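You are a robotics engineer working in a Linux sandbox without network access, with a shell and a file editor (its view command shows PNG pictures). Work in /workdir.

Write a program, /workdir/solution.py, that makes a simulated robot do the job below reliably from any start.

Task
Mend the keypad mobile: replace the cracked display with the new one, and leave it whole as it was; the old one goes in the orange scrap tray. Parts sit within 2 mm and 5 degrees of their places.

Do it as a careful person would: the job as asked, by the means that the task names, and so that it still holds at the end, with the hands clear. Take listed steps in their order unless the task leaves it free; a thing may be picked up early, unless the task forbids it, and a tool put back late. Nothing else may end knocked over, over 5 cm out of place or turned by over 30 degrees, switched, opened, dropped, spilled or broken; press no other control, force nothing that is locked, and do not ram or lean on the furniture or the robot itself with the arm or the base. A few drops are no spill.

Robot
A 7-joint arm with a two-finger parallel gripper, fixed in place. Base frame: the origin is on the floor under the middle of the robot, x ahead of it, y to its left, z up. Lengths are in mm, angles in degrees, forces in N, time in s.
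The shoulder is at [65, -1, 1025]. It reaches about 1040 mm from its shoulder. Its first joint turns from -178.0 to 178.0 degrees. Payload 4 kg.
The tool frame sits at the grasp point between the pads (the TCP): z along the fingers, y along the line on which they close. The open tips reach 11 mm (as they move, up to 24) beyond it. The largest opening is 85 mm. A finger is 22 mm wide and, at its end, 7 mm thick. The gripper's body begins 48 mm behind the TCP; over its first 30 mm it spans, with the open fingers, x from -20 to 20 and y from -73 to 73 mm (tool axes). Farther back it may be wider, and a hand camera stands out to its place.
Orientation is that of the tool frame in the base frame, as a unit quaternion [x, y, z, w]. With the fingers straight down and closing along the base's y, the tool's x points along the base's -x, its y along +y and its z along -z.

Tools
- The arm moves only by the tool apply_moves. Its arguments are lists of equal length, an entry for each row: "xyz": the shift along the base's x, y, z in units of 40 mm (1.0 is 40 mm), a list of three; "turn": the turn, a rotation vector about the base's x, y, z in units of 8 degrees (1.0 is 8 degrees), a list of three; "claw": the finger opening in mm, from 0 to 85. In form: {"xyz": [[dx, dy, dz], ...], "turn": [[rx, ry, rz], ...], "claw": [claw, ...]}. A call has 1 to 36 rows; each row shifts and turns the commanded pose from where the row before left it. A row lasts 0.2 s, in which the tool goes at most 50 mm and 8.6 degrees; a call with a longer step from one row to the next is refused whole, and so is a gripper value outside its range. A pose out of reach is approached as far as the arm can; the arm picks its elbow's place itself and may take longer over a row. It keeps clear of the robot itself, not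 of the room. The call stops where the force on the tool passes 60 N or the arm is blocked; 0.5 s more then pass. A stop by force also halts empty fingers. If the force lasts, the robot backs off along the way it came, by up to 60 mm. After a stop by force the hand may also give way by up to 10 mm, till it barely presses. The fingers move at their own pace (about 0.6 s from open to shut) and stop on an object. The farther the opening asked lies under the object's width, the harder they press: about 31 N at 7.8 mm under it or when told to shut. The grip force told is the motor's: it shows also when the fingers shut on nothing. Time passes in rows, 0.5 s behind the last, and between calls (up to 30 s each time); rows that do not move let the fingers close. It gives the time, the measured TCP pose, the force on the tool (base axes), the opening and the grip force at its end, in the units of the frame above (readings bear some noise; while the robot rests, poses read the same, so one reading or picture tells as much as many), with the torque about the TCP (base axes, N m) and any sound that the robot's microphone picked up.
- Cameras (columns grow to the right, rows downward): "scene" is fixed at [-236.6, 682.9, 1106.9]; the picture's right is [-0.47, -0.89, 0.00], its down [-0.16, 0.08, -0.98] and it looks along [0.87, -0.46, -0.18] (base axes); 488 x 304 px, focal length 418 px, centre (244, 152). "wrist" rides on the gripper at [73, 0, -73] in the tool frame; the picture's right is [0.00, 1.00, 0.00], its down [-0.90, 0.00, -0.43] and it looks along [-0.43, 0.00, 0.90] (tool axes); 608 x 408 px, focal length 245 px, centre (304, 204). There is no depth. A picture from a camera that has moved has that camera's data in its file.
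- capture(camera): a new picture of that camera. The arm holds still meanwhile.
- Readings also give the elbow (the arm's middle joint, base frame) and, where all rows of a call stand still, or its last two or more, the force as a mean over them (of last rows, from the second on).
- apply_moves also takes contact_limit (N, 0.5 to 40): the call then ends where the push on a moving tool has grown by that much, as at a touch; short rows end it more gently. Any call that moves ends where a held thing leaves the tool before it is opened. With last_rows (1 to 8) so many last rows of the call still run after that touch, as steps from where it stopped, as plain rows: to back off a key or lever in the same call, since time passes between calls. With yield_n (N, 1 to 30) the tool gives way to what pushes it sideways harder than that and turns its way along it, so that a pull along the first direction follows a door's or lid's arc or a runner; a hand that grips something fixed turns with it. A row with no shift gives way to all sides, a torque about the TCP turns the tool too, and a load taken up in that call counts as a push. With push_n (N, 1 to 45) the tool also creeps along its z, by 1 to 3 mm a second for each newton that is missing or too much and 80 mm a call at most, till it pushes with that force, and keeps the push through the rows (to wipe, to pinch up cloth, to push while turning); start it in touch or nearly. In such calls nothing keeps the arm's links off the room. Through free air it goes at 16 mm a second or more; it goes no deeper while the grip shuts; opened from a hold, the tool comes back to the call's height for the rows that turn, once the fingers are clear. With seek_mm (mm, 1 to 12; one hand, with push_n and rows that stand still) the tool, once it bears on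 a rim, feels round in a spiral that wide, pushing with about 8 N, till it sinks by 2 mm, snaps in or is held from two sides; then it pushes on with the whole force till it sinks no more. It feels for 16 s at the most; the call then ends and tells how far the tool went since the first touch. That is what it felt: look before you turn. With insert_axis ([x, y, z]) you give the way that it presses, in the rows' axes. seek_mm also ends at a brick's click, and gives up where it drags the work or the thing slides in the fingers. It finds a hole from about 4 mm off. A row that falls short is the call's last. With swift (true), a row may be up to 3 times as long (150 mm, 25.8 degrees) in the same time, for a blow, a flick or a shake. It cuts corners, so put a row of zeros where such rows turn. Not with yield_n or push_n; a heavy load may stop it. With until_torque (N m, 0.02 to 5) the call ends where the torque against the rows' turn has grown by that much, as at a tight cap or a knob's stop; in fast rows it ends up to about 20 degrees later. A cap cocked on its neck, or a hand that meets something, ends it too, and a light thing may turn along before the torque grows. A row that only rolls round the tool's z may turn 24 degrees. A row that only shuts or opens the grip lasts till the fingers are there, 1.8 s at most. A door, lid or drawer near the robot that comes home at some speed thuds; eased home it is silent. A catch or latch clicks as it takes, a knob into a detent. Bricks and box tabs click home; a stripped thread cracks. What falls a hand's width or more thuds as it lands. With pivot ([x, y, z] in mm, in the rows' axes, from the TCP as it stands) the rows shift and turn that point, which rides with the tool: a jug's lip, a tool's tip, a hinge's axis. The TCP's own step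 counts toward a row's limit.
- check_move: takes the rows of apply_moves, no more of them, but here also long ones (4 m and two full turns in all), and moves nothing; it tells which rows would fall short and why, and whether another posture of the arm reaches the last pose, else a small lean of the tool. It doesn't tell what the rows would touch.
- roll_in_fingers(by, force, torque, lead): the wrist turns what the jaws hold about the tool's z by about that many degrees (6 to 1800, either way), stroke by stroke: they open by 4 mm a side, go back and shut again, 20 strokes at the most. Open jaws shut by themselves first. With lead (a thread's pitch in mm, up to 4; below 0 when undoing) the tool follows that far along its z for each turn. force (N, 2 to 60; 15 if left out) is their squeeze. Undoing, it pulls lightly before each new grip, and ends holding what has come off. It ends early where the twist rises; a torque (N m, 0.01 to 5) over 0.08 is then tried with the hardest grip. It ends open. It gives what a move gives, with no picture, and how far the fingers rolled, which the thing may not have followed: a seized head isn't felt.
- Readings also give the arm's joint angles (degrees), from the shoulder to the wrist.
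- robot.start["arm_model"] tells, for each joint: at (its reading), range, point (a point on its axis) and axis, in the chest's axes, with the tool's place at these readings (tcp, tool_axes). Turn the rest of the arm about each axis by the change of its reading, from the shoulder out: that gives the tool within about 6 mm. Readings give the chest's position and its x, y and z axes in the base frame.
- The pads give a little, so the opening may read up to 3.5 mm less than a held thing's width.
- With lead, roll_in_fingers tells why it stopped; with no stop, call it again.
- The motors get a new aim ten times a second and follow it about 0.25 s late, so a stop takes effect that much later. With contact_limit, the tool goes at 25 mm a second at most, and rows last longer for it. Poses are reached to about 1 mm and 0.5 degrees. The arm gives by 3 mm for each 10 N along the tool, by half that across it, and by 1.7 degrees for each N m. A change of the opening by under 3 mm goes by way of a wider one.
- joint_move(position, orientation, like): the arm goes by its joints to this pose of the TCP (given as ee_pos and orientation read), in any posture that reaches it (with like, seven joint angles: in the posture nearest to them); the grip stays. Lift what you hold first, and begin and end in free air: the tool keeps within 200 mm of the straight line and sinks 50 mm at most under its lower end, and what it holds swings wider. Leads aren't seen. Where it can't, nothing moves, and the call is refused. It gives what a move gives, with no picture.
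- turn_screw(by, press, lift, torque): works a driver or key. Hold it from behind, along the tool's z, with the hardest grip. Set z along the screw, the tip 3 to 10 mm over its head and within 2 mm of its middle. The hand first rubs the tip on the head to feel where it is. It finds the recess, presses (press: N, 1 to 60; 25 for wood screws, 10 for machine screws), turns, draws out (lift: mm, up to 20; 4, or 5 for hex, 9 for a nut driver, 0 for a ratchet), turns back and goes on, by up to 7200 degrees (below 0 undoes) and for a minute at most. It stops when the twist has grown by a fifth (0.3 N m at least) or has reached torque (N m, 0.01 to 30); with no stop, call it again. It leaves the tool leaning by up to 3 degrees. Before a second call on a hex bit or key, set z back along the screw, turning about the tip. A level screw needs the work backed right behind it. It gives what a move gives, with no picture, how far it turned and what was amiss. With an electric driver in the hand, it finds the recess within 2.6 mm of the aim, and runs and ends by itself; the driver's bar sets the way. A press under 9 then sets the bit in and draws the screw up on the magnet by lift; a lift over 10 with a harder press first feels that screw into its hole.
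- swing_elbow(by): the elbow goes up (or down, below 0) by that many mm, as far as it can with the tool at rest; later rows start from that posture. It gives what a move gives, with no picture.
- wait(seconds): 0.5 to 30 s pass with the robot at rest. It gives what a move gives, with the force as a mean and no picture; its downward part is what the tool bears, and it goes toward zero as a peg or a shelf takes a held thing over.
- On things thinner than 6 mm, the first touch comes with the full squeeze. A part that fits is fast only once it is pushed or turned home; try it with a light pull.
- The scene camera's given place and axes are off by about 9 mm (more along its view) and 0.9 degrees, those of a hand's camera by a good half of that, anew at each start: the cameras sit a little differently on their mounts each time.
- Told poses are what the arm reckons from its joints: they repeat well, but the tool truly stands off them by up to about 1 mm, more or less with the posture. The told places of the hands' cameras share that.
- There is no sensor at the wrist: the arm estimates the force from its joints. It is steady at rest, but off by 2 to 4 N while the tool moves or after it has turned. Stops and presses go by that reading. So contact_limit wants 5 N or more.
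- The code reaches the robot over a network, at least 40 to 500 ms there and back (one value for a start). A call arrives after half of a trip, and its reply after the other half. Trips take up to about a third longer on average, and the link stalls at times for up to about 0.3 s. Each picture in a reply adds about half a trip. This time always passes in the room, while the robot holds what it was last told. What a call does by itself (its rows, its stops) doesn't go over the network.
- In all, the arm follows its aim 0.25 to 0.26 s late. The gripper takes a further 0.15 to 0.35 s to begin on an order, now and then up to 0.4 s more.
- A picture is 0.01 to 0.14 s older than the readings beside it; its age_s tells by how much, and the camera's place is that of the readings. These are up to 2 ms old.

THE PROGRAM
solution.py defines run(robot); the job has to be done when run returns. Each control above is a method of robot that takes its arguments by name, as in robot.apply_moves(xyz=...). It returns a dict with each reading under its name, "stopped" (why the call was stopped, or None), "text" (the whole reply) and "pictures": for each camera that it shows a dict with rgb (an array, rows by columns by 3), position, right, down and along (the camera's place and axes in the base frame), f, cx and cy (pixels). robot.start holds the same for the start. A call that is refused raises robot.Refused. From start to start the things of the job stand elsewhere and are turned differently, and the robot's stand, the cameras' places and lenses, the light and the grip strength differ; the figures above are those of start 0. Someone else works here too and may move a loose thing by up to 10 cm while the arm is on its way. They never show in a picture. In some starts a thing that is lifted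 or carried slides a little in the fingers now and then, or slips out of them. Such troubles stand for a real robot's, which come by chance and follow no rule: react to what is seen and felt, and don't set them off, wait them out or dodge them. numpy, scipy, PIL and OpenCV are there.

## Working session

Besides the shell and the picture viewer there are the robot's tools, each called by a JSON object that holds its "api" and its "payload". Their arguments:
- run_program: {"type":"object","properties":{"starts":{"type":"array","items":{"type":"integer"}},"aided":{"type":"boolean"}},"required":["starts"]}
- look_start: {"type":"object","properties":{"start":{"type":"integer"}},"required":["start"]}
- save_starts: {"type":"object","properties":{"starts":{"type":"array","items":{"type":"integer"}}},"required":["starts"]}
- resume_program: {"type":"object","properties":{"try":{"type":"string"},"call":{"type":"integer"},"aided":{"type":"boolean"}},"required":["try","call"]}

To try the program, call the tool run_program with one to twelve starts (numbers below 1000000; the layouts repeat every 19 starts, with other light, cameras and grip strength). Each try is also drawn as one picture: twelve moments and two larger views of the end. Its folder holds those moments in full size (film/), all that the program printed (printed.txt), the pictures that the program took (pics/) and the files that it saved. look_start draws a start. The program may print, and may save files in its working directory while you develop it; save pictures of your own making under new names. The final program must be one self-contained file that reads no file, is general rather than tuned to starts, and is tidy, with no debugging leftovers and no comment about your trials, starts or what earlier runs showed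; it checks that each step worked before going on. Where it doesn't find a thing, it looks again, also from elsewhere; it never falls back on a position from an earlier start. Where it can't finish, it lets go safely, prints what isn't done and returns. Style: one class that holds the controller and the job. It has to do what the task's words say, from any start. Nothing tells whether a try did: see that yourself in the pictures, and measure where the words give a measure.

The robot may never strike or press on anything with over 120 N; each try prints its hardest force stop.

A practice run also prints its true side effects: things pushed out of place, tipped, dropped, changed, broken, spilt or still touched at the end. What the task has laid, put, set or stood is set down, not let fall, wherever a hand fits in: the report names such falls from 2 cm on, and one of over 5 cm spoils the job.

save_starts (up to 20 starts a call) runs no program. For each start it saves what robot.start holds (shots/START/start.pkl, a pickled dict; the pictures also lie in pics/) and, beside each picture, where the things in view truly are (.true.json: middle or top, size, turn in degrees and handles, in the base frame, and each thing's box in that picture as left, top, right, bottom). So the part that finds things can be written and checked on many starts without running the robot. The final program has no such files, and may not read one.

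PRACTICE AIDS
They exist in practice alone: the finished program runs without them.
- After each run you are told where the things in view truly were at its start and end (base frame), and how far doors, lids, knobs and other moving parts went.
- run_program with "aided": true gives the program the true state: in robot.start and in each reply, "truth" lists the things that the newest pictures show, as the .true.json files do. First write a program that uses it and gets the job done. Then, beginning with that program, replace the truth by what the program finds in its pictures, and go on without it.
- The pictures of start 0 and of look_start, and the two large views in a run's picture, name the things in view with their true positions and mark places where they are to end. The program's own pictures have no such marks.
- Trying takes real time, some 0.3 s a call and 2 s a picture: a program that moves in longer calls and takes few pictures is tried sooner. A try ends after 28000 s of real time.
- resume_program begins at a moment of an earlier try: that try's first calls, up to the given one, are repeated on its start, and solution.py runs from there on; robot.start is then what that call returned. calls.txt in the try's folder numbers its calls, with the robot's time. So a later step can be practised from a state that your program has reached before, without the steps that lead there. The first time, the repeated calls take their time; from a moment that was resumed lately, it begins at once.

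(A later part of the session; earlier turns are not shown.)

```bash
cd /workdir && sed -n 1,540p dev/main.py
```

```text
"""Replace the cracked display of a keypad phone.

The front cover and the steel frame are pulled off and laid on the bench, the
cracked display goes into the scrap tray, the new one into its seat, and frame
and cover are snapped back on. Things are found by fitting their outlines to
the wrist camera's pictures; that camera is first calibrated on the phone.

Poses are 4 x 4 matrices in mm. A thing's frame lies in the middle of its top
face, with x towards the phone's earpiece and z up.
"""
import re
from functools import cache
from itertools import product
from types import SimpleNamespace

import cv2
import numpy as np
from numpy.linalg import inv, norm
from scipy.spatial.transform import Rotation

# Weights of R, G and B whose sum is higher inside an outline than outside it.
RED, NOT_RED = (1, -1, 0), (-1, 1, 0)
YELLOW, ORANGE = (0.5, 0.5, -1), (1, 0, -1)
DARK, ANY_COLOUR = (-0.4, -0.4, -0.2), (0, 0, 0)

# An outline is a list of rectangles: x from, x to, half width, z, corner radius, colour and
# the height of the wall under the edge (below zero where that wall faces inwards).
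DISPLAY_OUTLINE = [(-22.0, 22.0, 17.0, 0, 2, ANY_COLOUR, 3.2),
                   (-17.0, 20.4, 15.4, 0, 2, DARK, 0),
                   (-21.3, -18.4, 10.0, 0, 2, ORANGE, 0)]
OUTLINES = {
    "phone": [(-55.9, 55.9, 23.4, 0, 9, RED, 0),
              (-49.2, -4.5, 18.2, 0, 3, NOT_RED, 0),
              (9.0, 46.3, 15.3, 0, 3, NOT_RED, 0),
              (-77.9, 77.9, 37.9, -23.1, 4, YELLOW, 0)],
    "cover": [(-55.9, 55.9, 23.4, 0, 9, RED, 5.6),
              (-49.2, -4.5, 18.2, 0, 3, NOT_RED, -1.5),
              (9.0, 46.3, 15.3, 0, 3, NOT_RED, -1.5)],
    "frame": [(-23.5, 23.5, 18.5, 0, 2, ANY_COLOUR, 2.8),
              (-17.4, 20.8, 15.8, 0, 2, ANY_COLOUR, 0)],
    "cracked display": DISPLAY_OUTLINE,
    "new display": DISPLAY_OUTLINE,
    "cover's back": [(-55.9, 55.9, 23.4, 0, 9, RED, 5.6),
                     (-49.2, -4.5, 18.2, -4.1, 3, NOT_RED, -1.5),
                     (9.0, 46.3, 15.3, -4.1, 3, NOT_RED, -1.5)],
    "frame's back": [(-23.5, 23.5, 18.5, 0, 2, ANY_COLOUR, 2.8),
                     (-17.4, 20.8, 15.8, -1.3, 2, ANY_COLOUR, 0)],
    "display's back": DISPLAY_OUTLINE[:1],
}
SIZES = {"cover": (112, 47, 5.6), "frame": (47, 37, 2.8), "cracked display": (44, 34, 3.2),
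         "new display": (44, 34, 3.2), "tray": (100, 80, 22), "rest": (30, 20, 13)}
# Where a part's top face sits in the phone: along the phone, and over the bench.
SEATS = {"cover": (0, 29.6), "frame": (26, 27.8), "cracked display": (26, 27.2),
         "new display": (26, 27.2)}
# Heights over the bench.
TRAY_FLOOR, REST, BOARD, KEYS, HOVER, SURVEY = 4.0, 13.0, 24.0, 31.0, 60.0, 125.0
# The open phone in its holder, as blocks: x from, x to, half width and height over the bench.
# The last is the keypad, with a margin because a light push unclips it.
BLOCKS = [(-78, 78, 38, 6.5), (-25.5, 25.5, 31, 19), (-63, 63, 11, 19),
          (-50, 50, 23.5, 24), (-56, 56, 17.5, 24), (-49, -4.5, 17, 32.3)]
# The strip of bench, across the phone, in which the hand has room to work.
LANE = (-72.0, 15.0)
# Where parts are laid down if the bench is bare there: along and across the phone.
COVER_SPOT, FRAME_SPOT, SPARE_SPOT = (-240, -15), (-125, -15), (-150, -65)

FINGERS_DOWN = np.diag([-1.0, 1.0, -1.0, 1.0])
SHOULDER = np.array([60.0, 0.0, 1025.0])
WRIST_TO_TCP, WRIST_REACH = 310.0, 726.0
FINGER_WIDTH, GENTLE_GRIP = 22.0, 14.0

# How far a fit may stray from its guess: x, y, z in mm and the turns in degrees.
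LYING = (20, 20, 0.02, 0.02, 0.02, 20)
LEVEL = (20, 20, 20, 0.02, 0.02, 20)
FREE = (20, 20, 10, 25, 25, 20)
GRIPPED = (10, 0.3, 0.02, 0.02, 0.02, 0.5)
SAGGED = (0.02, 0.01, 5, 0.02, 0.02, 0.02)
SLID = (0.05, 0.01, 5, 0.02, 15, 0.02)


def pose(shift=(0, 0, 0), turn=(0, 0, 0)):
    matrix = np.eye(4)
    matrix[:3, :3] = cv2.Rodrigues(np.radians(np.array(turn, float)))[0]
    matrix[:3, 3] = shift
    return matrix


def turn_of(matrix):
    return Rotation.from_matrix(matrix[:3, :3]).as_rotvec(degrees=True)


def yaw_of(matrix):
    return np.degrees(np.arctan2(matrix[1, 0], matrix[0, 0]))


def tilt_of(matrix):
    return np.degrees(np.arccos(min(1.0, abs(matrix[2, 2]))))


def distance(first, second):
    return norm(first[:2, 3] - second[:2, 3])


def differs(matrix, others):
    return all(norm((matrix - other) @ (20, 0, 0, 1)) > 4 for other in others)


def moved(matrix, points):
    return points @ matrix[:3, :3].T + matrix[:3, 3]


def raised(matrix, by):
    return pose((0, 0, by)) @ matrix


def levelled(matrix, z):
    return pose((*matrix[:2, 3], z), (0, 0, yaw_of(matrix)))


def is_handy(heading):
    """Whether the wrist can be turned by this much from the phone's direction."""
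    return (heading + 142) % 360 < 190


def tip_length(opening):
    """How far the fingertips reach beyond the TCP; they swing on 57.5 mm links."""
    return np.sqrt(57.5 ** 2 - (opening / 2 - 5.5) ** 2) - 33.0


def clearance(points, margin):
    """How far points in the bench's frame stay over the bench and the blocks, these grown by a margin."""
    x, y, z = points.T
    ground = [top * ((x0 - margin < x) & (x < x1 + margin) & (abs(y) < half + margin))
              for x0, x1, half, top in BLOCKS]
    return (z - np.max(ground, axis=0)).min()


@cache
def outline_of(shape, spacing=2.0):
    """Points along a shape's outline, each with its outward normal, colour, wall and rectangle."""
    rows = []
    for ring, (x0, x1, half, z, corner, colour, wall) in enumerate(OUTLINES[shape]):
        along = np.linspace(x0 + corner, x1 - corner, max(0, int((x1 - x0 - 2 * corner) / spacing)))
        across = np.linspace(corner - half, half - corner, int(2 * (half - corner) / spacing))
        for side, end in ((-1, x0), (1, x1)):
            rows += [(x, side * half, z, 0, side, 0, *colour, wall, ring) for x in along]
            rows += [(end, y, z, side, 0, 0, *colour, wall, ring) for y in across]
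    rows = np.array(rows, float)
    return SimpleNamespace(points=rows[:, :3], normals=rows[:, 3:6], colours=rows[:, 6:9],
                           walls=rows[:, 9], rings=rows[:, 10])


def edge_layers(image):
    """For every 10 degrees, where the image has an edge that faces that way and stands out from clutter."""
    dy, dx = np.gradient(image, axis=(0, 1))
    xx, xy, yy = (dx * dx).sum(2), (dx * dy).sum(2), (dy * dy).sum(2)
    shares = [(xx * np.cos(a) ** 2 + xy * np.sin(2 * a) + yy * np.sin(a) ** 2) / (xx + yy + 3)
              for a in np.radians(range(0, 180, 10))]
    layers = [cv2.GaussianBlur(cv2.dilate(np.float32(share) ** 16, np.ones((2, 2))), (3, 3), 0)
              for share in shares]
    return [layer - 0.7 * cv2.blur(layer, (11, 11)) - 0.5 * layers[index - 9]
            for index, layer in enumerate(layers)]


def robust_solve(misfit, values, spread, scale):
    """Gauss-Newton steps on pixel errors, with outliers damped and the values drawn to zero."""
    prior = np.diag(1 / np.square(spread, dtype=float))
    errors = misfit(values)
    slope = np.array([(misfit(values + step) - errors) / 1e-4
                      for step in 1e-4 * np.eye(len(values))])
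    change = np.zeros(len(values))
    for _ in range(6):
        weighted = slope / (1 + ((errors + change @ slope) / scale) ** 2)
        change = -np.linalg.solve(weighted @ slope.T + prior, weighted @ errors + prior @ values)
    return values + change


class PhoneRepair:
    """The arm's controller, its sight and the repair. A step that fails raises RuntimeError."""

    def __init__(self, robot):
        self.robot = robot
        self.reply = robot.start
        self.aim = self.tool            # the commanded pose of the TCP
        self.claw = 85.0                # the commanded opening
        self.squeeze = 4.5              # how far under a part's width gives a gentle grip
        self.snapped = False            # whether a catch was heard to take since the last pick
        self.camera_error = np.zeros(7)  # shift, turn and zoom of the wrist camera
        self.bench = None               # frame on the bench under the phone's middle
        self.places = {}                # where each thing was last seen or left
        self.spots = {}                 # where each part may be put aside
        self.overturned = {}            # whether each part lies on its face
        self.misses = 0                 # grasps in a row that took nothing
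        self.held = None                # the name of the part in the fingers
        self.in_hand = None             # its pose in the tool frame
        self.span = None                # and its width between the fingers

    # ------------------------------------------------------------------ the job

    def run(self):
        steps = [
            ("find the phone", self.find_phone),
            ("calibrate the camera", self.calibrate),
            ("find the new display and the tray", self.find_supplies),
            ("take the cover off", self.take_off, "cover", COVER_SPOT),
            ("take the frame off", self.take_off, "frame", FRAME_SPOT),
            ("scrap the cracked display", self.scrap_display),
            ("fit the new display", self.mount_display),
            ("snap the frame on", self.mount_frame),
            ("snap the cover on", self.mount_cover),
            ("leave the phone whole", self.check_keypad)]
        for index, (_, step, *arguments) in enumerate(steps):
            try:
                step(*arguments)
            except (RuntimeError, self.robot.Refused) as trouble:
                left = ", ".join(title for title, *_ in steps[index:])
                print(f"Stopped: {trouble}. Not done: {left}.")
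                break
        else:
            print("The display is replaced and the phone is closed.")
        self.withdraw()

    def take_off(self, name, spot):
        self.spots[name] = self.free_spot(name, spot)
        self.transfer(name, self.put_aside, self.is_aside)

    def scrap_display(self):
        self.transfer("cracked display", self.put_in_tray, self.is_in_tray)

    def mount_display(self):
        self.transfer("new display", self.lay_in_seat, self.is_seated)

    def mount_frame(self):
        self.transfer("frame", self.snap_on, self.make_fast, self.mount_display)

    def mount_cover(self):
        self.transfer("cover", self.snap_on, self.make_fast, self.mount_frame)

    def check_keypad(self):
        """The keys, and not the green board, must show in the cover's window."""
        self.travel(self.bench @ FINGERS_DOWN)
        window = self.top_view(self.look(), self.bench @ pose((-27, 0, KEYS)), 18, 14)
        red, green, blue = window.transpose(2, 0, 1)
        if np.mean((green > 1.25 * red + 5) & (green > 1.1 * blue)) > 0.4:
            raise RuntimeError("the keypad is missing")

    def transfer(self, name, put, done, check_beneath=None):
        """Pick a part up wherever it lies and put it away, until it is seen in its place."""
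        attempts = 0
        for _ in range(25):
            self.locate(name)
            if done(name):
                return
            if self.misses % 3 == 2 and self.underside(name) < BOARD - 2:
                self.nudge(name)
            elif self.overturned[name] and name != "cracked display":
                self.turn_over(name)
            elif self.grip_angle(name):
                self.lay_out(name)
            elif attempts >= 3 and check_beneath:
                if self.lay_out(name):
                    attempts = 0
                    check_beneath()
            elif self.pick(name):
                attempts += 1
                put(name)
        raise RuntimeError(f"the {name} could not be brought to its place")

    def withdraw(self):
        """Set down what is still held and lift the hand clear."""
        if self.bench is None:
            return
        if self.held:
            self.touch(80)
            self.release()
        self.rise(SURVEY)

    # --------------------------------------------------------------- setting up

    def find_phone(self):
        """Look round from high up, beginning where the arm stands."""
        x, y = self.aim[:2, 3] - SHOULDER[:2]
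        first = np.degrees(np.arctan2(y, x))
        self.move(raised(self.aim, 1130 - self.aim[2, 3]), claw=85)
        for swing in (0, 35, -35, 70, -70, 18, -18, 105, -105):
            bearing = np.clip(first + swing, -150, 150)
            lookout = pose(SHOULDER, (0, 0, bearing)) @ pose((470, 0, 105), (0, 0, -35)) @ FINGERS_DOWN
            self.change_posture(lookout, [bearing, 20, 0, 70, 0, 90, 145])
            phone = self.spot_phone(self.look())
            if phone is not None:
                self.move(phone @ pose((30, -50, 170)) @ FINGERS_DOWN)
                phone = self.spot_phone(self.look())
            if phone is not None:
                self.bench = raised(phone, -SEATS["cover"][1])
                return
            self.move(raised(self.aim, 1130 - self.aim[2, 3]))
        raise RuntimeError("the phone is nowhere to be seen")

    def spot_phone(self, view):
        """The red patch that fits the cover and its yellow holder; its size tells its distance."""
        red, green, blue = view.image.transpose(2, 0, 1)
        mask = (red > 1.4 * green + 8) & (red > 1.25 * blue) & (red - green > 1.5 * (green - blue))
        mask = cv2.morphologyEx(mask.astype(np.uint8), cv2.MORPH_CLOSE, np.ones((5, 5), np.uint8))
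        camera = self.camera(view)
        fits = []
        for contour in cv2.findContours(mask, cv2.RETR_EXTERNAL, cv2.CHAIN_APPROX_NONE)[0]:
            rays = np.c_[(contour[:, 0] - view.centre) / view.f, np.ones(len(contour))] @ camera[:3, :3].T
            if len(contour) < 60 or rays[:, 2].max() > -0.2:
                continue
            middle, sides, yaw = cv2.minAreaRect((-rays[:, :2] / rays[:, 2:]).astype(np.float32))
            yaw += 90 * (sides[1] > sides[0])
            for length in (106, 109, 112):
                centre = camera[:3, 3] + np.array([*middle, -1]) * length / max(sides)
                fits += [self.fit([view], "phone", pose(centre, (0, 0, yaw + flip)), LEVEL, 5)
                         for flip in (0, 180)]
        best = max(fits, key=lambda fit: fit.score, default=None)
        return levelled(best.pose, best.pose[2, 3]) if best and best.score > 0.6 else None

    def calibrate(self):
        """Measure the bench's height by touch, and the camera's error and the phone's place by sight."""
        views = []
        for shift, yaw in (((0, -25, 125), 0), ((0, 0, 80), 65), ((0, 0, 80), 30),
                           ((-20, -5, 75), -35), ((35, 0, 70), 5), ((0, 0, 65), -4)):
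            self.move(self.bench @ pose(shift, (0, 0, yaw)) @ FINGERS_DOWN)
            views.append(self.look())
        self.adjust(views, 0.01)
        self.travel(self.free_spot("frame", FRAME_SPOT) @ FINGERS_DOWN, claw=40)
        self.move(raised(self.aim, -15))
        if not self.touch(50):
            raise RuntimeError("the bench was not felt where it was seen")
        felt = self.tool[2, 3] - tip_length(self.reply["width"]) - self.bench[2, 3]
        self.bench = raised(self.bench, felt)
        self.camera_error[:3] += felt * views[0].told[2, :3]
        self.rise(HOVER)
        if self.adjust(views, 10) < 0.6:
            raise RuntimeError("the pictures of the phone do not agree")
        self.places = {name: self.seat(name) for name in ("cover", "frame", "cracked display")}

    def adjust(self, views, trust_in_height):
        """Fit the camera's error and the phone's pose to all views; gives the share of edges that fit."""
        outline = outline_of("phone")
        guess = self.seat("cover")
        values = np.r_[self.camera_error, np.zeros(6)]
        spread = [6, 6, 10, 1, 1, 1, 0.004, 20, 20, 0.1 / trust_in_height, 0.05, 0.05, 5]

        def misfit(values):
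            self.camera_error = values[:7]
            return self.edge_errors(edges, guess @ pose(values[7:10], values[10:]))

        for reach in (12, 8, 5, 3, 2, 2):
            phone = guess @ pose(values[7:10], values[10:])
            edges = [self.find_edges(view, phone, outline, reach) for view in views]
            values = robust_solve(misfit, values, spread, reach / 4)
            errors = misfit(values)
        phone = guess @ pose(values[7:10], values[10:])
        self.bench = levelled(phone, phone[2, 3] - SEATS["cover"][1])
        return np.sum(abs(errors) < 0.8) / (len(views) * len(outline.points))

    def find_supplies(self):
        """Make sure of the new display and the tray before the phone is opened."""
        for name in ("new display", "tray"):
            self.places[name] = self.places.get("new display", self.bench) @ pose((130, 0, 0))
            self.search(name)
        self.places["rest"] = self.places["new display"]

    def seat(self, name):
        along, height = SEATS[name]
        return self.bench @ pose((along, 0, height))

    # ----------------------------------------------------------- handling parts

    def pick(self, name, lean=0.0, along=0.0):
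        """Grip a part by two opposite sides and lift it level; tells whether it came along."""
        place, span = self.places[name], SIZES[name][self.grip_angle(name) % 180 == 0]
        grasp = self.plan_grasp(name, span, lean, along)
        self.misses += 1
        self.travel(grasp, claw=span + 7)
        self.descend(raised(grasp, 3), tolerance=0.6)
        gentle = span - self.squeeze
        if norm(self.tool[:3, 3] - grasp[:3, 3]) < 5:
            self.move(raised(self.aim, max(-4, grasp[2, 3] - self.tool[2, 3])))
            self.grip(gentle)
        if abs(self.reply["width"] - span) > 1.5:
            print(f"The fingers missed the {name}.")
            self.grip(max(span + 7, self.reply["width"] + 3))
            return False
        self.squeeze = np.clip(self.squeeze * GENTLE_GRIP / (self.reply["finger_force"] + 0.1), 2.8, 6)
        if self.is_clipped(name):
            self.grip(span - 12)
        self.held, self.span, self.snapped = name, span, False
        self.in_hand = inv(grasp) @ place
        self.in_hand[:3, 3] = (inv(self.tool) @ place)[:3, 3] * (1, 0, 1)
        self.move(raised(self.aim, 8), step=1.5)
        if "pop" in self.sounds() and distance(place, self.seat(name)) > 10:
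            self.move(raised(self.aim, -10.5), step=1)      # The keypad came along: press it back.
            self.release()
        if self.held:
            self.misses = 0
            self.claw = gentle
        return self.carry(levelled(place, 0))

    def plan_grasp(self, name, span, lean, along):
        """The TCP's pose for a pick. The rounded tips hold a part only if they reach its underside."""
        place, depth = self.places[name], SIZES[name][2]
        if name == "cover":
            depth += -1.0 if self.is_clipped(name) else 0.5
        elif tilt_of(place) < 8 and REST - 2 < self.underside(name) < REST + 5:
            depth += 0.8
        else:
            depth += 2.3 if self.is_clipped(name) or tilt_of(place) > 8 else 1.8
        hold = place @ pose((along, 0, -depth), (0, 0, self.grip_angle(name)))
        # The hand follows the part's slope, but does not lean into what stands behind the phone.
        slope = -np.degrees(np.arcsin(hold[2, 0]))
        most = 8 if place[:3, 2] @ self.bench[:3, 1] > 0.3 else 30
        lean += np.clip(slope, -most, most) - slope
        corner = FINGER_WIDTH / 2 * abs(np.sin(np.radians(lean)))
        # Where a part has fallen on the phone, the tips must not close on the keypad or the body.
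        fallen = self.underside(name) > 1.5 and not self.is_seated(name, slack=5)
        swept = np.array([(x * FINGER_WIDTH / 2, side * (span / 2 + y), 0)
                          for x in (-1, 0, 1) for side in (-1, 1) for y in (0, 5, 10)])
        plans = []
        for shift in range(-16, 17, 4):
            tips = hold @ pose((shift, 0, corner), (0, lean, 0))
            sunk = -clearance(moved(inv(self.bench) @ tips, swept), 0.7)
            lift = fallen * max(0, sunk - 0.5 - 0.4 * (self.misses % 3))
            plans.append((lift + 0.12 * abs(shift), raised(tips, lift)))
        return min(plans, key=lambda plan: plan[0])[1] @ pose((0, 0, tip_length(span))) @ FINGERS_DOWN

    def grip_angle(self, name):
        """The hand's turn against a part: 0 or 180 takes it by its sides, 90 or 270 by its ends."""
        place = inv(self.bench) @ self.places[name]
        by_ends = abs(place[2, 1]) > max(0.12, 2 * abs(place[2, 0]))
        if self.misses % 6 >= 3 and tilt_of(place) < 15 and not self.is_seated(name, slack=5):
            by_ends = not by_ends
        angle = 90 if by_ends and name != "cover" else 0
        return angle if is_handy(yaw_of(place) + angle) else angle + 180

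    def check_hold(self, spread):
        """Whether the part is still in the fingers; measures anew how it sits there."""
        views = [self.look()]
        if not self.held:
            return False
        expected = self.tool @ self.in_hand
        best = self.fit(views, self.held, expected, spread, 3)
        others = [self.fit(views, self.held, expected @ pose((0, 0, slide), (0, pitch, 0)), SLID, 4)
                  for slide in (2, 0, -2, -4) for pitch in range(-18, 19, 6)]
        other = max(others, key=lambda fit: fit.score)
        if other.score > best.score + 0.2:
            best = other
        self.in_hand = inv(self.tool) @ best.pose
        return True

    def let_go(self):
        """Note that the part has left the fingers, and where."""
        self.places[self.held] = self.tool @ self.in_hand
        self.held = None

    def release(self):
        if self.held:
            self.let_go()
            self.grip(self.reply["width"] + 5)
        self.move(raised(self.aim, 12), step=3)

    def carry(self, place):
        """Bring the held part over a place, low over the bench; tells whether it arrived."""
        if self.held:
            self.travel(place @ inv(self.in_hand))
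        return self.held is not None

    def carry_to_seat(self, name):
        return self.carry(self.seat(name)) and self.check_hold(SAGGED)

    def set_down(self, name, ground):
        place = raised(ground, SIZES[name][2])
        if self.carry(place):
            self.descend(raised(place, 3) @ inv(self.in_hand), tolerance=3)
            if self.held:
                self.touch(10)
            self.release()

    def put_aside(self, name):
        self.set_down(name, self.spots[name])

    def put_in_tray(self, name):
        self.locate("tray")
        self.set_down(name, raised(self.places["tray"], TRAY_FLOOR - SIZES["tray"][2]))

    def lay_in_seat(self, name):
        """Lay the display between the ribs on the board."""
        if self.check_hold(GRIPPED) and self.carry_to_seat(name):
            self.descend(raised(self.seat(name), 2.2) @ inv(self.in_hand), tolerance=0.25)
            self.release()

    def snap_on(self, name):
        """Press the frame or the cover onto its seat; if it sticks, look again and press a little aside."""
        self.check_hold(GRIPPED)
        for x, y, depth in ((0, 0, 5.5), (0, -0.6, 6.5), (0.7, 0, 7), (-0.7, 0, 7), (0, 0.6, 7)):
            if self.snapped or not self.carry_to_seat(name):
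                break
            self.descend(self.seat(name) @ pose((x, y, 3.3)) @ inv(self.in_hand), tolerance=0.25)
            self.move(raised(self.aim, -depth), step=1)
            if self.held and not self.snapped:
                self.wiggle(1.5)
        self.release()

    def make_fast(self, name):
        """Press a part that lies on its seat home; tells whether it then sits flush and latched."""
        if not self.is_seated(name, slack=2.5):
            return False
        # The tips come down on the side bars, clear of the glass and the keys.
        along, opening = (10, 33) if name == "cover" else (0, 29)
        tips = self.seat(name) @ pose((along, 0, tip_length(opening))) @ FINGERS_DOWN
        self.travel(tips, claw=opening)
        self.descend(raised(tips, 4), tolerance=0.6)
        self.move(raised(self.aim, -10), step=1)
        if not self.snapped:
            self.wiggle(2.0)
        flush = self.tool[2, 3] - tips[2, 3] < 1.2
        self.locate(name)
        return self.snapped and flush and self.is_seated(name, slack=1.5)

    def is_aside(self, name):
        return name in self.spots and distance(self.places[name], self.spots[name]) < 25

    def is_in_tray(self, name):
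        return 2 < self.underside(name) < 7 and distance(self.places[name], self.places["tray"]) < 40

    def is_seated(self, name, slack=0.0):
        offset = inv(self.seat(name)) @ self.places[name]
        return (abs(offset[:2, 3]).max() < 0.85 + slack / 2 and abs(offset[2, 3]) < 0.85 + slack
                and norm(turn_of(offset)) < 2 + slack)

    def is_clipped(self, name):
        return name in ("cover", "frame") and self.is_seated(name, slack=1.5)

    def underside(self, name):
        """How high over the bench a part lies."""
        return self.places[name][2, 3] - SIZES[name][2] - self.bench[2, 3]

    # ------------------------------------------------------- parts that lie badly
```

```bash
cd /workdir && sed -n 541,1100p dev/main.py
```

```text
    def lay_out(self, name, yaw=0):
        """Lay a part on the bare bench, as near to a yaw as the wrist allows; tells whether it was picked."""
        self.spots[name] = self.free_spot(name, SPARE_SPOT)
        angle = self.grip_angle(name)
        heading = np.clip((yaw + angle + 225) % 360 - 225, -150, 35)
        if not self.pick(name):
            return False
        self.set_down(name, self.spots[name] @ pose(turn=(0, 0, heading - angle)))
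        return True

    def turn_over(self, name):
        """Take a part with the hand leaning one way, and stand it past upright by leaning the other."""
        angle = self.grip_angle(name)
        place = self.places[name] @ pose(turn=(0, 0, angle))
        if not self.is_aside(name) or angle % 180 or abs(yaw_of(inv(self.bench) @ place) + 28) > 6:
            self.lay_out(name, -28 - 180 * (angle == 180))
            return
        self.places[name] = levelled(place, self.bench[2, 3] + SIZES[name][2])
        half, ground = SIZES[name][0] / 2, self.spots[name] @ pose(turn=(0, 0, 25))
        if self.pick(name, lean=62, along=half - 14):
            for lift, angle in ((20, -90), (-0.5, -90), (-0.5, -107)):
                standing = ground @ pose((half, 0, lift), (0, angle, 0)) @ pose((half, 0, 0))
                self.move(standing @ inv(self.in_hand), step=5)
            self.release()
            self.places[name] = raised(ground, SIZES[name][2])

    def nudge(self, name):
        """Push a part that cannot be gripped towards the open bench, with the shut fingertips."""
        place, plans = inv(self.bench) @ self.places[name], []
        for angle, share, stroke in product((0, 90, 180, 270), (0, -0.1, 0.1, -0.2, 0.2), (60, 25)):
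            length, width, thickness = abs(moved(pose(turn=(0, 0, angle)), np.array(SIZES[name])))
            edge = place @ pose(turn=(0, 0, angle)) @ pose((-length / 2, share * width, 0))
            start = levelled(edge, edge[2, 3] - thickness + 0.8 - tilt_of(place) / 15) @ pose((-16, 0, 0))
            swept = moved(start, np.array(list(product(range(-11, stroke + 12, 5), (-8, 8), [0]))))
            lift = max(0, 0.8 - self.headroom(name, swept))
            x, y = place[:2, 3] + stroke * start[:2, 0]
            in_lane = min(LANE[0], place[1, 3] - 5) < y < max(LANE[1], place[1, 3] + 5)
            if in_lane and lift < 0.8 + tilt_of(place) / 10:
                merit = np.hypot(x / 2, y) - 40 * abs(share) - lift
                plans.append((merit, self.bench @ raised(start, lift), stroke))
        self.misses += 1
        if plans:
            _, start, stroke = max(plans, key=lambda plan: plan[0])
            about = 0 if is_handy(yaw_of(inv(self.bench) @ start)) else 180
            hand = start @ pose((0, 0, tip_length(0)), (0, 0, about)) @ FINGERS_DOWN
            self.travel(hand, claw=0)
            self.descend(hand, tolerance=1)
            push = pose(stroke * start[:3, 0])
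            self.move(push @ self.aim, step=4, contact_limit=10)
            self.places[name] = push @ self.places[name]

    def headroom(self, name, points):
        """How far points in the bench's frame stay over everything known but the named part."""
        gaps = [clearance(points, 1)]
        for other in self.places.keys() - {name}:
            top = self.places[other][2, 3] - self.bench[2, 3]
            gaps += list(points[self.is_over(other, points, 2), 2] - top)
        return min(gaps)

    def is_over(self, name, points, margin):
        """Which points in the bench's frame lie within a thing's footprint, grown by a margin."""
        local = moved(inv(self.places[name]) @ self.bench, points)
        return (abs(local) < np.divide(SIZES[name], 2) + margin)[..., :2].all(-1)

    # ------------------------------------------------------------ finding things

    def locate(self, name):
        """Measure a thing's pose; search if it is not where it was left."""
        if not self.close_in(name, self.places[name]):
            self.search(name)

    def search(self, name):
        """Look for a thing from several places round where it was last known, then from lower down."""
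        along = (inv(self.bench) @ self.places[name])[0, 3]
        for height, across in ((SURVEY, -20), (HOVER + 10, -55), (HOVER + 10, 10)):
            for shift in (0, -80, 80, -160, 160, -240):
                lookout = self.bench @ pose((np.clip(along + shift, -320, 380), across, 0))
                if any(self.close_in(name, fit.pose) for fit in self.inspect(name, lookout, height)[:2]):
                    return
        raise RuntimeError(f"the {name} is nowhere to be seen")

    def close_in(self, name, near):
        """Follow a thing until it is seen right under the hand; tells whether it is."""
        for _ in range(4):
            fits = self.inspect(name, near, HOVER)
            if not fits:
                break
            if distance(fits[0].pose, near) < 10:
                self.places[name], self.overturned[name] = fits[0].pose, fits[0].shape != name
                return True
            near = fits[0].pose
        return False

    def inspect(self, name, near, height):
        """Look at a place from two sides; gives the fits of a thing round there, the best first."""
        place = inv(self.bench) @ near
        x, y = moved(place, np.array([0, 0, 30]))[:2]       # A slanting part shows best from its front.
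        heading = yaw_of(place) if abs(yaw_of(place)) < 48 else 0
        over = self.bench @ pose((x, min(y, LANE[1] + 15), 0), (0, 0, heading))
        views = []
        for shift in (85 - SIZES[name][0] / 2, 0):
            lookout = over @ pose((shift, 0, 0)) @ FINGERS_DOWN
            self.travel(lookout, *((HOVER, None) if self.held else (height, 70)))
            views.append(self.look())
        if name == "tray":
            return self.detect_tray(views, near)
        return [self.settle(name, fit) for fit in self.detect(views, name, near, int(height))]

    def detect(self, views, name, near, radius):
        """A part's fit at its expected pose if that is convincing, else the best that the views show."""
        shapes = name, name.split()[-1] + "'s back"
        fits = self.ranked(name, [self.fit(views, shape, raised(near, by), FREE, 4)
                                  for shape in shapes for by in (0, -2)])[:1]
        # The frame's edges are always faint against a display.
        if fits and name == "frame" and distance(fits[0].pose, self.seat(name)) < 2:
            return fits
        for guesses, enough in ((self.plain_guesses, 0.8), (self.leaning_guesses, 0.8 * (name == "frame"))):
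            if fits and fits[0].score > enough:
                break
            found = self.ranked(name, [fit for shape in shapes
                                       for guess in guesses(views, shape, near, radius)
                                       for fit in self.try_guess(views, shape, guess)])[:3]
            found = self.ranked(name, found + [self.polish(fit) for fit in found])
            better = found and (not fits or found[0].score > fits[0].score + 0.06)
            fits = found + fits if better else fits + found
        return fits

    def settle(self, name, fit):
        """On a surface of known height a part's pose can be measured more exactly."""
        thickness = SIZES[name][2]
        for height in (thickness, TRAY_FLOOR + thickness, REST + thickness, SEATS[name][1]):
            z = self.bench[2, 3] + height
            if abs(fit.pose[2, 3] - z) < 1.4 and tilt_of(fit.pose) < (10 if height == thickness else 2.5):
                return self.fit(fit.views, fit.shape, levelled(fit.pose, z), LYING, 2)
        return fit

    def plain_guesses(self, views, shape, near, radius):
        """Poses at which a shape stands out from its background or lies about level."""
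        for view in views:
            yield from (guess for guess in self.trace(view, shape) if distance(guess, near) < radius + 50)
            for height in (3, 8, 16, 22, 28, 34):
                yield from self.match(view, shape, pose((*near[:2, 3], self.bench[2, 3] + height)), radius, 8)

    def leaning_guesses(self, views, shape, near, radius):
        """Poses in the slanting planes that touch the phone or its holder."""
        centre = np.array([*(inv(self.bench) @ near)[:2, 3], 15])
        if abs(centre[0]) > 120 or shape == "frame's back":
            return
        corners = np.array([(x, y, top) for *ends, half, top in BLOCKS[1:]
                            for x in ends for y in (-half, half)])
        for bearing, tilt in product(np.arange(0, 360, 22.5), range(15, 65, 10)):
            slant = pose(turn=(0, 0, bearing)) @ pose(turn=(0, tilt, 0))
            normal = slant[:3, 2]
            gap = max(corners @ normal) - centre @ normal
            foot = centre + gap * normal * (1, 1, 0) / norm(normal[:2]) ** 2
            for lift, view in product((3, -4), views):
                plane = self.bench @ pose(foot + lift * normal) @ slant
                if norm(foot - centre) < radius + 30 and self.shows(view, plane):
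                    yield from self.match(view, shape, plane, 60, 3)

    def try_guess(self, views, shape, guess):
        """Fits from a guess, to those views that show the place."""
        views = [view for view in views if self.shows(view, guess)]
        if views:
            yield self.fit(views, shape, guess, FREE, 4)
            for view in views:
                yield self.fit(views, shape, self.fit([view], shape, guess, FREE, 6).pose, FREE, 6)

    def has_room(self, shape, place, slack):
        """Whether a shape at a pose is near the bench without being sunk in it or in the phone."""
        points = moved(inv(self.bench) @ place, outline_of(shape, 5.0).points)
        return clearance(points, -slack) > -slack and clearance(points, slack) < 20 + slack

    def ranked(self, name, fits):
        """The distinct fits that can be a certain part, the best first."""
        kept, least = [], 0.42 if name == "cover" else 0.52
        for fit in sorted(fits, key=lambda fit: -fit.score):
            if (fit.score > least and tilt_of(fit.pose) < 70 and self.has_room(fit.shape, fit.pose, 2)
                    and differs(fit.pose, [other.pose for other in kept]) and self.looks_like(name, fit)):
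                kept.append(fit)
        return kept

    def trace(self, view, shape):
        """The poses at which a shape would cover one of the picture's evenly coloured rings."""
        x, y = outline_of(shape).points[:, :2].max(0) - 0.8
        corners = np.array([(x, y, 0), (-x, y, 0), (-x, -y, 0), (x, -y, 0)])
        shades = np.log(cv2.resize(view.image, None, fx=2, fy=2) + 30)
        slope = norm(np.gradient(cv2.GaussianBlur(shades, (0, 0), 1), axis=(0, 1)), axis=(0, 3))
        guesses = []
        for limit in (0.02, 0.035, 0.06, 0.09):
            even = np.uint8(slope < limit)
            for contour in cv2.findContours(even, cv2.RETR_LIST, cv2.CHAIN_APPROX_SIMPLE)[0]:
                hull = cv2.convexHull(contour, clockwise=True)
                quad = cv2.approxPolyDP(hull, 0.04 * cv2.arcLength(hull, True), True)
                if len(quad) != 4 or not 3000 < cv2.contourArea(quad) < 80000:
                    continue
                rays = (quad[:, 0] / 2 - view.centre) / view.f
                for first in range(4):
                    _, turns, shifts, errors = cv2.solvePnPGeneric(
                        corners, np.roll(rays, first, 0), np.eye(3), None, flags=cv2.SOLVEPNP_IPPE)
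                    guesses += [self.camera(view) @ pose(shift[:, 0], np.degrees(turn[:, 0]))
                                for turn, shift, error in zip(turns, shifts, errors)
                                if error * shift[2] < 1.5]
        return [guess for guess in guesses if guess[2, 2] > 0.4 and -20 < guess[2, 3] - self.bench[2, 3] < 50]

    def polish(self, fit):
        """Fit anew from poses nearby, for as long as that helps."""
        nudges = np.r_[np.eye(6), -np.eye(6)] * (1.5, 1.5, 2.5, 7, 7, 3)
        while True:
            best = max((self.fit(fit.views, fit.shape, fit.pose @ pose(nudge[:3], nudge[3:]), FREE, 4)
                        for nudge in nudges), key=lambda fit: fit.score)
            if best.score < fit.score + 0.02:
                return fit
            fit = best

    def detect_tray(self, views, near):
        """The rim's pose with the most orange inside and bench round it, in whichever view shows them."""
        length, width, height = SIZES["tray"]
        best, trays = 0.11, []
        for yaw in range(-120, 60, 4):
            rim = pose((*near[:2, 3], self.bench[2, 3] + height), (0, 0, yaw_of(self.bench) + yaw))
            red, green, blue = np.stack([cv2.split(self.top_view(view, rim, 190, 190)) for view in views], 1)
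            hue_fits = (red > 1.35 * green) & (green - blue > 0.15 * (red - blue))
            orange = (hue_fits * np.clip((red - blue - 40) / 50, 0, 1)).max(0)
            bare = np.float32(blue > 1.1 * red + 10).max(0)
            score = cv2.blur(orange - bare, (length, width)) * cv2.blur(bare, (length + 40, width + 40))
            _, share, _, (x, y) = cv2.minMaxLoc(cv2.blur(score, (5, 5)))
            if share > best:
                best, trays = share, [SimpleNamespace(shape="tray", pose=rim @ pose((x - 190, y - 190, 0)))]
        return trays

    def match(self, view, shape, plane, radius, count):
        """The poses in a plane at which the picture's edges best follow a shape's outline."""
        outline = outline_of(shape, 5.0)
        bearings = np.degrees(np.arctan2(outline.normals[:, 1], outline.normals[:, 0]))
        margin, size = int(norm(outline.points, axis=1).max()) + 2, 2 * radius + 1
        layers = edge_layers(self.top_view(view, plane, radius + margin, radius + margin))
        guesses = []
        for yaw in range(0, 360, 4):
            cells = np.rint(moved(pose(turn=(0, 0, yaw)), outline.points)).astype(int) + margin
            votes = sum(layers[round((bearing + yaw) / 10) % 18][y:y + size, x:x + size]
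                        for (x, y, _), bearing in zip(cells, bearings))
            for _ in range(3):
                _, best, _, (x, y) = cv2.minMaxLoc(votes)
                guesses.append((best, x - radius, y - radius, yaw))
                cv2.circle(votes, (x, y), 15, 0, -1)
        kept = []
        for _, x, y, yaw in sorted(guesses, reverse=True)[:15 * count]:
            guess = plane @ pose((x, y, 0), (0, 0, yaw))
            if len(kept) < count and self.has_room(shape, guess, 6) and differs(guess, kept):
                kept.append(guess)
        return kept

    def looks_like(self, name, fit):
        """Tell the frame and the two displays apart, by the orange flex and by the cracks."""
        if name == "cover":
            return True
        views = fit.views
        faces = [self.top_view(view, fit.pose @ pose((1.7, 0, 0)), 15, 12) for view in views]
        if fit.shape == "display's back":
            other = self.places["new display" if name == "cracked display" else "cracked display"]
            apart = min(distance(fit.pose, other), distance(fit.pose, self.seat(name))) > 15
            return apart and fit.score > 0.75 and faces[0].min() > max(70, 0.5 * faces[0].max())
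        if name == "frame":
            overturned = fit.pose[2, 3] < self.bench[2, 3] + 5 and self.groove(views[-1], fit.pose) > 0.021
            smooth = np.mean([self.roughness(view, fit.pose) for view in views]) < 0.11
            return smooth and self.flex(views, fit.pose) < 0.25 and overturned == (fit.shape != name)
        lines = [cv2.morphologyEx(face.mean(2), cv2.MORPH_TOPHAT, np.ones((5, 5))) for face in faces]
        cracked = max(np.percentile(bright[2:-2, 2:-2], 85) for bright in lines) > 15
        return self.flex(views, fit.pose) > 0.06 and cracked == (name == "cracked display")

    def roughness(self, view, place):
        """How much the colour changes from point to point round the frame's bars."""
        along, across = np.linspace(-22, 22, 12), np.linspace(-17.15, 17.15, 10)
        loop = ([(x, -17.15, 0) for x in along] + [(22.15, y, 0) for y in across]
                + [(-x, 17.15, 0) for x in along]
                + [(x, -y, 0) for y in across for x in (-22.2, -20.5, -18.8)])
        colours = self.sample(view, self.project(view, place, np.array([loop])))[0]
        return abs(np.diff(np.log(abs(colours) + 20), axis=0)).max(1).mean()

    def groove(self, view, place):
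        """How dark the line is that the skirt of an overturned frame draws along one of its bars."""
        depths = []
        for yaw, edge in ((0, 23.5), (90, 18.5), (180, 23.5), (270, 18.5)):
            x, y = np.meshgrid(np.arange(edge - 3.5, edge + 0.3, 0.25), np.arange(-12, 13))
            pixels = self.project(view, place @ pose(turn=(0, 0, yaw)), np.dstack([x, y, 0 * x]))
            profile = self.sample(view, pixels).min(2).mean(0)
            banks = np.minimum(np.maximum.accumulate(profile), np.maximum.accumulate(profile[::-1])[::-1])
            depths.append((banks - profile).max() / (profile.max() + 1))
        return max(depths)

    def flex(self, views, place):
        """How orange a part is where a display has its flex."""
        strip = np.concatenate([self.top_view(view, place @ pose((-20, 0, 0)), 2, 8) for view in views])
        red, green, blue = strip.transpose(2, 0, 1)
        return np.percentile((np.minimum(red - green, 3 * (green - blue)) / (red + 30)).max(1), 70)

    def free_spot(self, name, wanted):
        """The bare piece of bench beyond the keypad that is nearest to the wanted one."""
        area = self.bench @ pose((-185, -15, 0))
        self.travel(area @ pose((-10, -25, 0)) @ FINGERS_DOWN, 170, claw=85)
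        image = cv2.GaussianBlur(self.top_view(self.look(), area, 190, 120), (0, 0), 1.0)
        steps = norm(np.concatenate(np.gradient(image, axis=(0, 1)), axis=2), axis=2)
        taken = (steps > 0.05 * norm(image, axis=2) + 1) | (image[..., 2] <= 0.98 * image[..., 0])
        x, y = np.meshgrid(np.arange(-190, 191) - 185, np.arange(-120, 121) - 15)
        spots = np.dstack([x, y, 0 * x])
        for known in self.places:
            taken[self.is_over(known, spots, 5)] = known != name
        length, width, _ = SIZES[name]
        crowded = cv2.blur(taken.astype(np.float32), (length + 30, max(length, width + 36)))
        stretch = np.maximum(norm((moved(self.bench, spots) - SHOULDER)[..., :2], axis=2) - 700, 0)
        cost = (20000 * crowded + 20 * stretch + 200 * abs(y - np.clip(y, *LANE))
                + 3 * abs(x - wanted[0]) + 2 * abs(y - wanted[1]))
        return self.bench @ pose((x.flat[cost.argmin()], y.flat[cost.argmin()], 0))

    # --------------------------------------------------------------------- sight

    def look(self):
        """Let the arm come to rest and take a picture."""
        self.send(np.zeros((1, 3)))
        picture = self.robot.capture(camera="wrist")["pictures"]["wrist"]
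        told = pose(picture["position"])
        axes = np.array([picture["right"], picture["down"], picture["along"]]).T
        told[:3, :3] = Rotation.from_matrix(axes).as_matrix()
        image = cv2.GaussianBlur(np.asarray(picture["rgb"], np.float32), (0, 0), 0.6)
        return SimpleNamespace(image=image, told=told, f=picture["f"],
                               centre=np.array([picture["cx"], picture["cy"]]) - 0.5)

    def camera(self, view):
        return view.told @ pose(self.camera_error[:3], self.camera_error[3:6])

    def project(self, view, frame, points):
        """The pixels at which points, given in a frame, appear."""
        seen = moved(inv(self.camera(view)) @ frame, points)
        focal = view.f * (1 + self.camera_error[6])
        return seen[..., :2] / np.maximum(seen[..., 2:], 1) * focal + view.centre

    def shows(self, view, place):
        """Whether a place is well inside the picture, with its top towards the camera."""
        sight = (inv(place) @ self.camera(view))[:3, 3]
        inside = abs(self.project(view, place, np.zeros(3)) - view.centre) < view.centre - 25
        return inside.all() and sight[2] > 0.33 * norm(sight)

    @staticmethod
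    def sample(view, pixels):
        return cv2.remap(view.image, pixels.astype(np.float32), None, cv2.INTER_CUBIC)

    def top_view(self, view, plane, half_x, half_y):
        """The picture laid onto a plane, at one pixel per mm."""
        x, y = np.meshgrid(np.arange(-half_x, half_x + 1), np.arange(-half_y, half_y + 1))
        return self.sample(view, self.project(view, plane, np.dstack([x, y, 0 * x])))

    def find_edges(self, view, place, outline, reach):
        """The sharpest colour step within reach (in pixels) across each outline point."""
        points, normals, colours = outline.points, outline.normals, outline.colours
        pixels = self.project(view, place, points)
        along = self.project(view, place, points + np.cross((0, 0, 1), normals)) - pixels
        along /= norm(along, axis=1, keepdims=True) + 1e-9
        outward = along[:, ::-1] * (-1, 1)
        offsets = np.arange(-reach - 0.5, reach + 0.51, 0.25)
        line = pixels[:, None] + offsets[:, None] * outward[:, None]
        profile = sum(self.sample(view, line + side * along[:, None]) for side in (-1, 0, 1)) / 3
        drop = profile[:, :-4] - profile[:, 4:]
        step = np.where(colours.any(1)[:, None], (drop * colours[:, None]).sum(2), norm(drop, axis=2))
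        before, here, after = step[:, :-2], step[:, 1:-1], step[:, 2:]
        offsets = offsets[3:-3]
        peaks = here * ((here >= before) & (here > after) & (here > 5))
        best = np.arange(len(points)), (peaks / (1 + (2 * offsets / reach) ** 2)).argmax(1)
        bend = np.minimum(before - 2 * here + after, -1e-6)
        offset = offsets[best[1]] + 0.25 * np.clip(((before - after) / (2 * bend))[best], -1, 1)
        # An edge does not count if the wall under it shows too, or it is seen askance or not at all.
        sight = (inv(place) @ self.camera(view))[:3, 3] - points
        plain = outline.walls * (sight * normals).sum(1) < 0.6 * sight[:, 2]
        plain &= sight[:, 2] > 0.28 * norm(sight, axis=1)
        plain &= (abs(pixels - view.centre) < view.centre - reach - 2).all(1)
        found = plain & (peaks[best] > 0)
        return SimpleNamespace(view=view, sought=plain.sum(), points=points[found],
                               rings=outline.rings[found], outward=outward[found],
                               pixels=(pixels + offset[:, None] * outward)[found])

    def edge_errors(self, edges, place):
        """By how many pixels the outline, at a pose, lies outside the edges that were found."""
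        return np.concatenate([((self.project(seen.view, place, seen.points) - seen.pixels)
                                * seen.outward).sum(1) for seen in edges])

    def fit(self, views, shape, guess, spread, reach):
        """Draw a shape's outline onto the pictures' edges; the score is the share that fits."""
        outline = outline_of(shape)

        def misfit(values):
            return self.edge_errors(edges, guess @ pose(values[:3], values[3:]))

        values = np.zeros(6)
        for span in (reach, (reach + 2) / 2, 2, 1.5):
            place = guess @ pose(values[:3], values[3:])
            edges = [self.find_edges(view, place, outline, span) for view in views]
            values = robust_solve(misfit, values, spread, span / 3)
        errors, rings = misfit(values), np.concatenate([seen.rings for seen in edges])
        for ring in set(rings):     # Blur and glare make a whole rectangle swell or shrink.
            errors[rings == ring] -= np.clip(np.median(errors[rings == ring]), -0.8, 0.8)
        sought = max(sum(seen.sought for seen in edges), 0.8 * len(views) * len(outline.points))
        score = np.exp(-(errors / 0.8) ** 2).sum() / sought
        place = guess @ pose(values[:3], values[3:])
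        return SimpleNamespace(shape=shape, views=views, pose=place, score=score)

    # -------------------------------------------------------------------- motion

    @property
    def tool(self):
        """The measured pose of the TCP."""
        matrix = pose(self.reply["ee_pos"])
        matrix[:3, :3] = Rotation.from_quat(self.reply["orientation"]).as_matrix()
        return matrix

    def sounds(self):
        """What the catches were heard to do during the last call."""
        return re.findall(r"\b(?:snap|pop)\b", self.reply["text"])

    def send(self, shifts, turn=(0, 0, 0), **options):
        """Run rows of shifts (mm), each with the same turn; tells whether all of them ran."""
        self.reply = self.robot.apply_moves(
            xyz=(np.array(shifts) / 40).tolist(), turn=[(np.array(turn) / 8).tolist()] * len(shifts),
            claw=[float(self.claw)] * len(shifts), **options)
        for sound in self.sounds():
            self.snapped = sound == "snap"
        if self.held and self.reply["width"] < self.span - 1.5:
            print(f"The {self.held} slipped out of the fingers.")
            self.let_go()
        if self.reply["stopped"] or "out of reach" in self.reply["text"]:
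            self.aim = self.tool
            return False
        return True

    def move(self, target, claw=None, step=40.0, **options):
        """Go straight to a pose; tells whether nothing stopped the arm."""
        self.claw = self.claw if claw is None else claw
        shift, turn = target[:3, 3] - self.aim[:3, 3], turn_of(target @ inv(self.aim))
        rows = int(max(norm(shift) / step, norm(turn) / 8)) + 1
        for done in range(0, rows, 36):
            if not self.send([shift / rows] * min(36, rows - done), turn / rows, **options):
                return False
        self.aim = target
        return True

    def change_posture(self, target, like):
        try:
            self.reply = self.robot.joint_move(
                position=target[:3, 3].tolist(), like=[float(angle) for angle in like],
                orientation=Rotation.from_matrix(target[:3, :3]).as_quat().tolist())
            self.aim = target
        except self.robot.Refused:
            self.move(target)

    def grip(self, opening):
        self.claw = min(85.0, opening)
        self.send(np.zeros((2, 3)))

    @staticmethod
    def within_reach(target):
        """The pose, leaning towards the robot as much as the stretched arm needs."""
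        outward = (target[:3, 3] - SHOULDER) * (1, 1, 0)
        axis = np.cross(outward, (0, 0, 1)) / norm(outward)
        leaning = target.copy()
        for lean in range(40):
            leaning[:3, :3] = pose(turn=lean * axis)[:3, :3] @ target[:3, :3]
            if norm(leaning[:3, 3] - WRIST_TO_TCP * leaning[:3, 2] - SHOULDER) < WRIST_REACH:
                break
        return leaning

    def rise(self, height):
        lift = self.bench[2, 3] + height - self.aim[2, 3]
        if lift > 1:
            self.move(self.within_reach(raised(self.aim, lift)), step=10 if self.held else 30)

    def travel(self, target, height=HOVER, claw=None):
        """Go to a height over a pose, never crossing lower than the hover height."""
        target = self.within_reach(raised(target, self.bench[2, 3] + height - target[2, 3]))
        self.rise(HOVER)
        if norm(turn_of(target @ inv(self.aim))) > 120:     # The short way round may be barred.
            self.move(pose(self.aim[:3, 3], (0, 0, yaw_of(self.bench) - 50)) @ FINGERS_DOWN)
        self.move(target, claw, step=20 if self.held else 40)

    def descend(self, target, tolerance):
        """Go down to a pose in stages, taking out the error that the joints' friction leaves."""
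        target = self.within_reach(target)
        if not self.move(raised(target, 4), step=5, contact_limit=10):
            return
        for stage, above in enumerate([2] + 14 * [0]):
            error = raised(target, above)[:3, 3] - self.tool[:3, 3]
            twist = turn_of(target @ inv(self.tool))[2]
            arrived = norm(error[:2]) < tolerance + 0.02 * stage and abs(error[2]) < max(tolerance, 0.7)
            blocked = self.tool[2, 3] - self.aim[2, 3] > 3.5
            if blocked or arrived and not above:
                return
            corrected = pose(turn=(0, 0, 0.7 * twist)) @ self.aim
            corrected[:3, 3] = self.aim[:3, 3] + np.clip(error * (0.8, 0.8, 1), -3, 3)
            corrected[2, 3] = max(corrected[2, 3], target[2, 3] - 2)
            self.move(corrected)

    def touch(self, depth):
        """Sink until the hand bears on something; tells whether it does."""
        floor = self.aim[2, 3] - depth
        while self.aim[2, 3] > floor + 0.5:
            self.move(raised(self.aim, floor - self.aim[2, 3]), step=2, contact_limit=6)
            height = self.tool[2, 3]
            self.move(raised(self.aim, -1.5))
            if height - self.tool[2, 3] < 0.5:
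                return True
        return False

    def wiggle(self, radius):
        """Circle once round the commanded place."""
        ring = [(radius * np.cos(a), radius * np.sin(a), 0) for a in np.arange(9) * np.pi / 4]
        self.send(np.diff([(0, 0, 0), *ring, (0, 0, 0)], axis=0))


def run(robot):
    PhoneRepair(robot).run()
```

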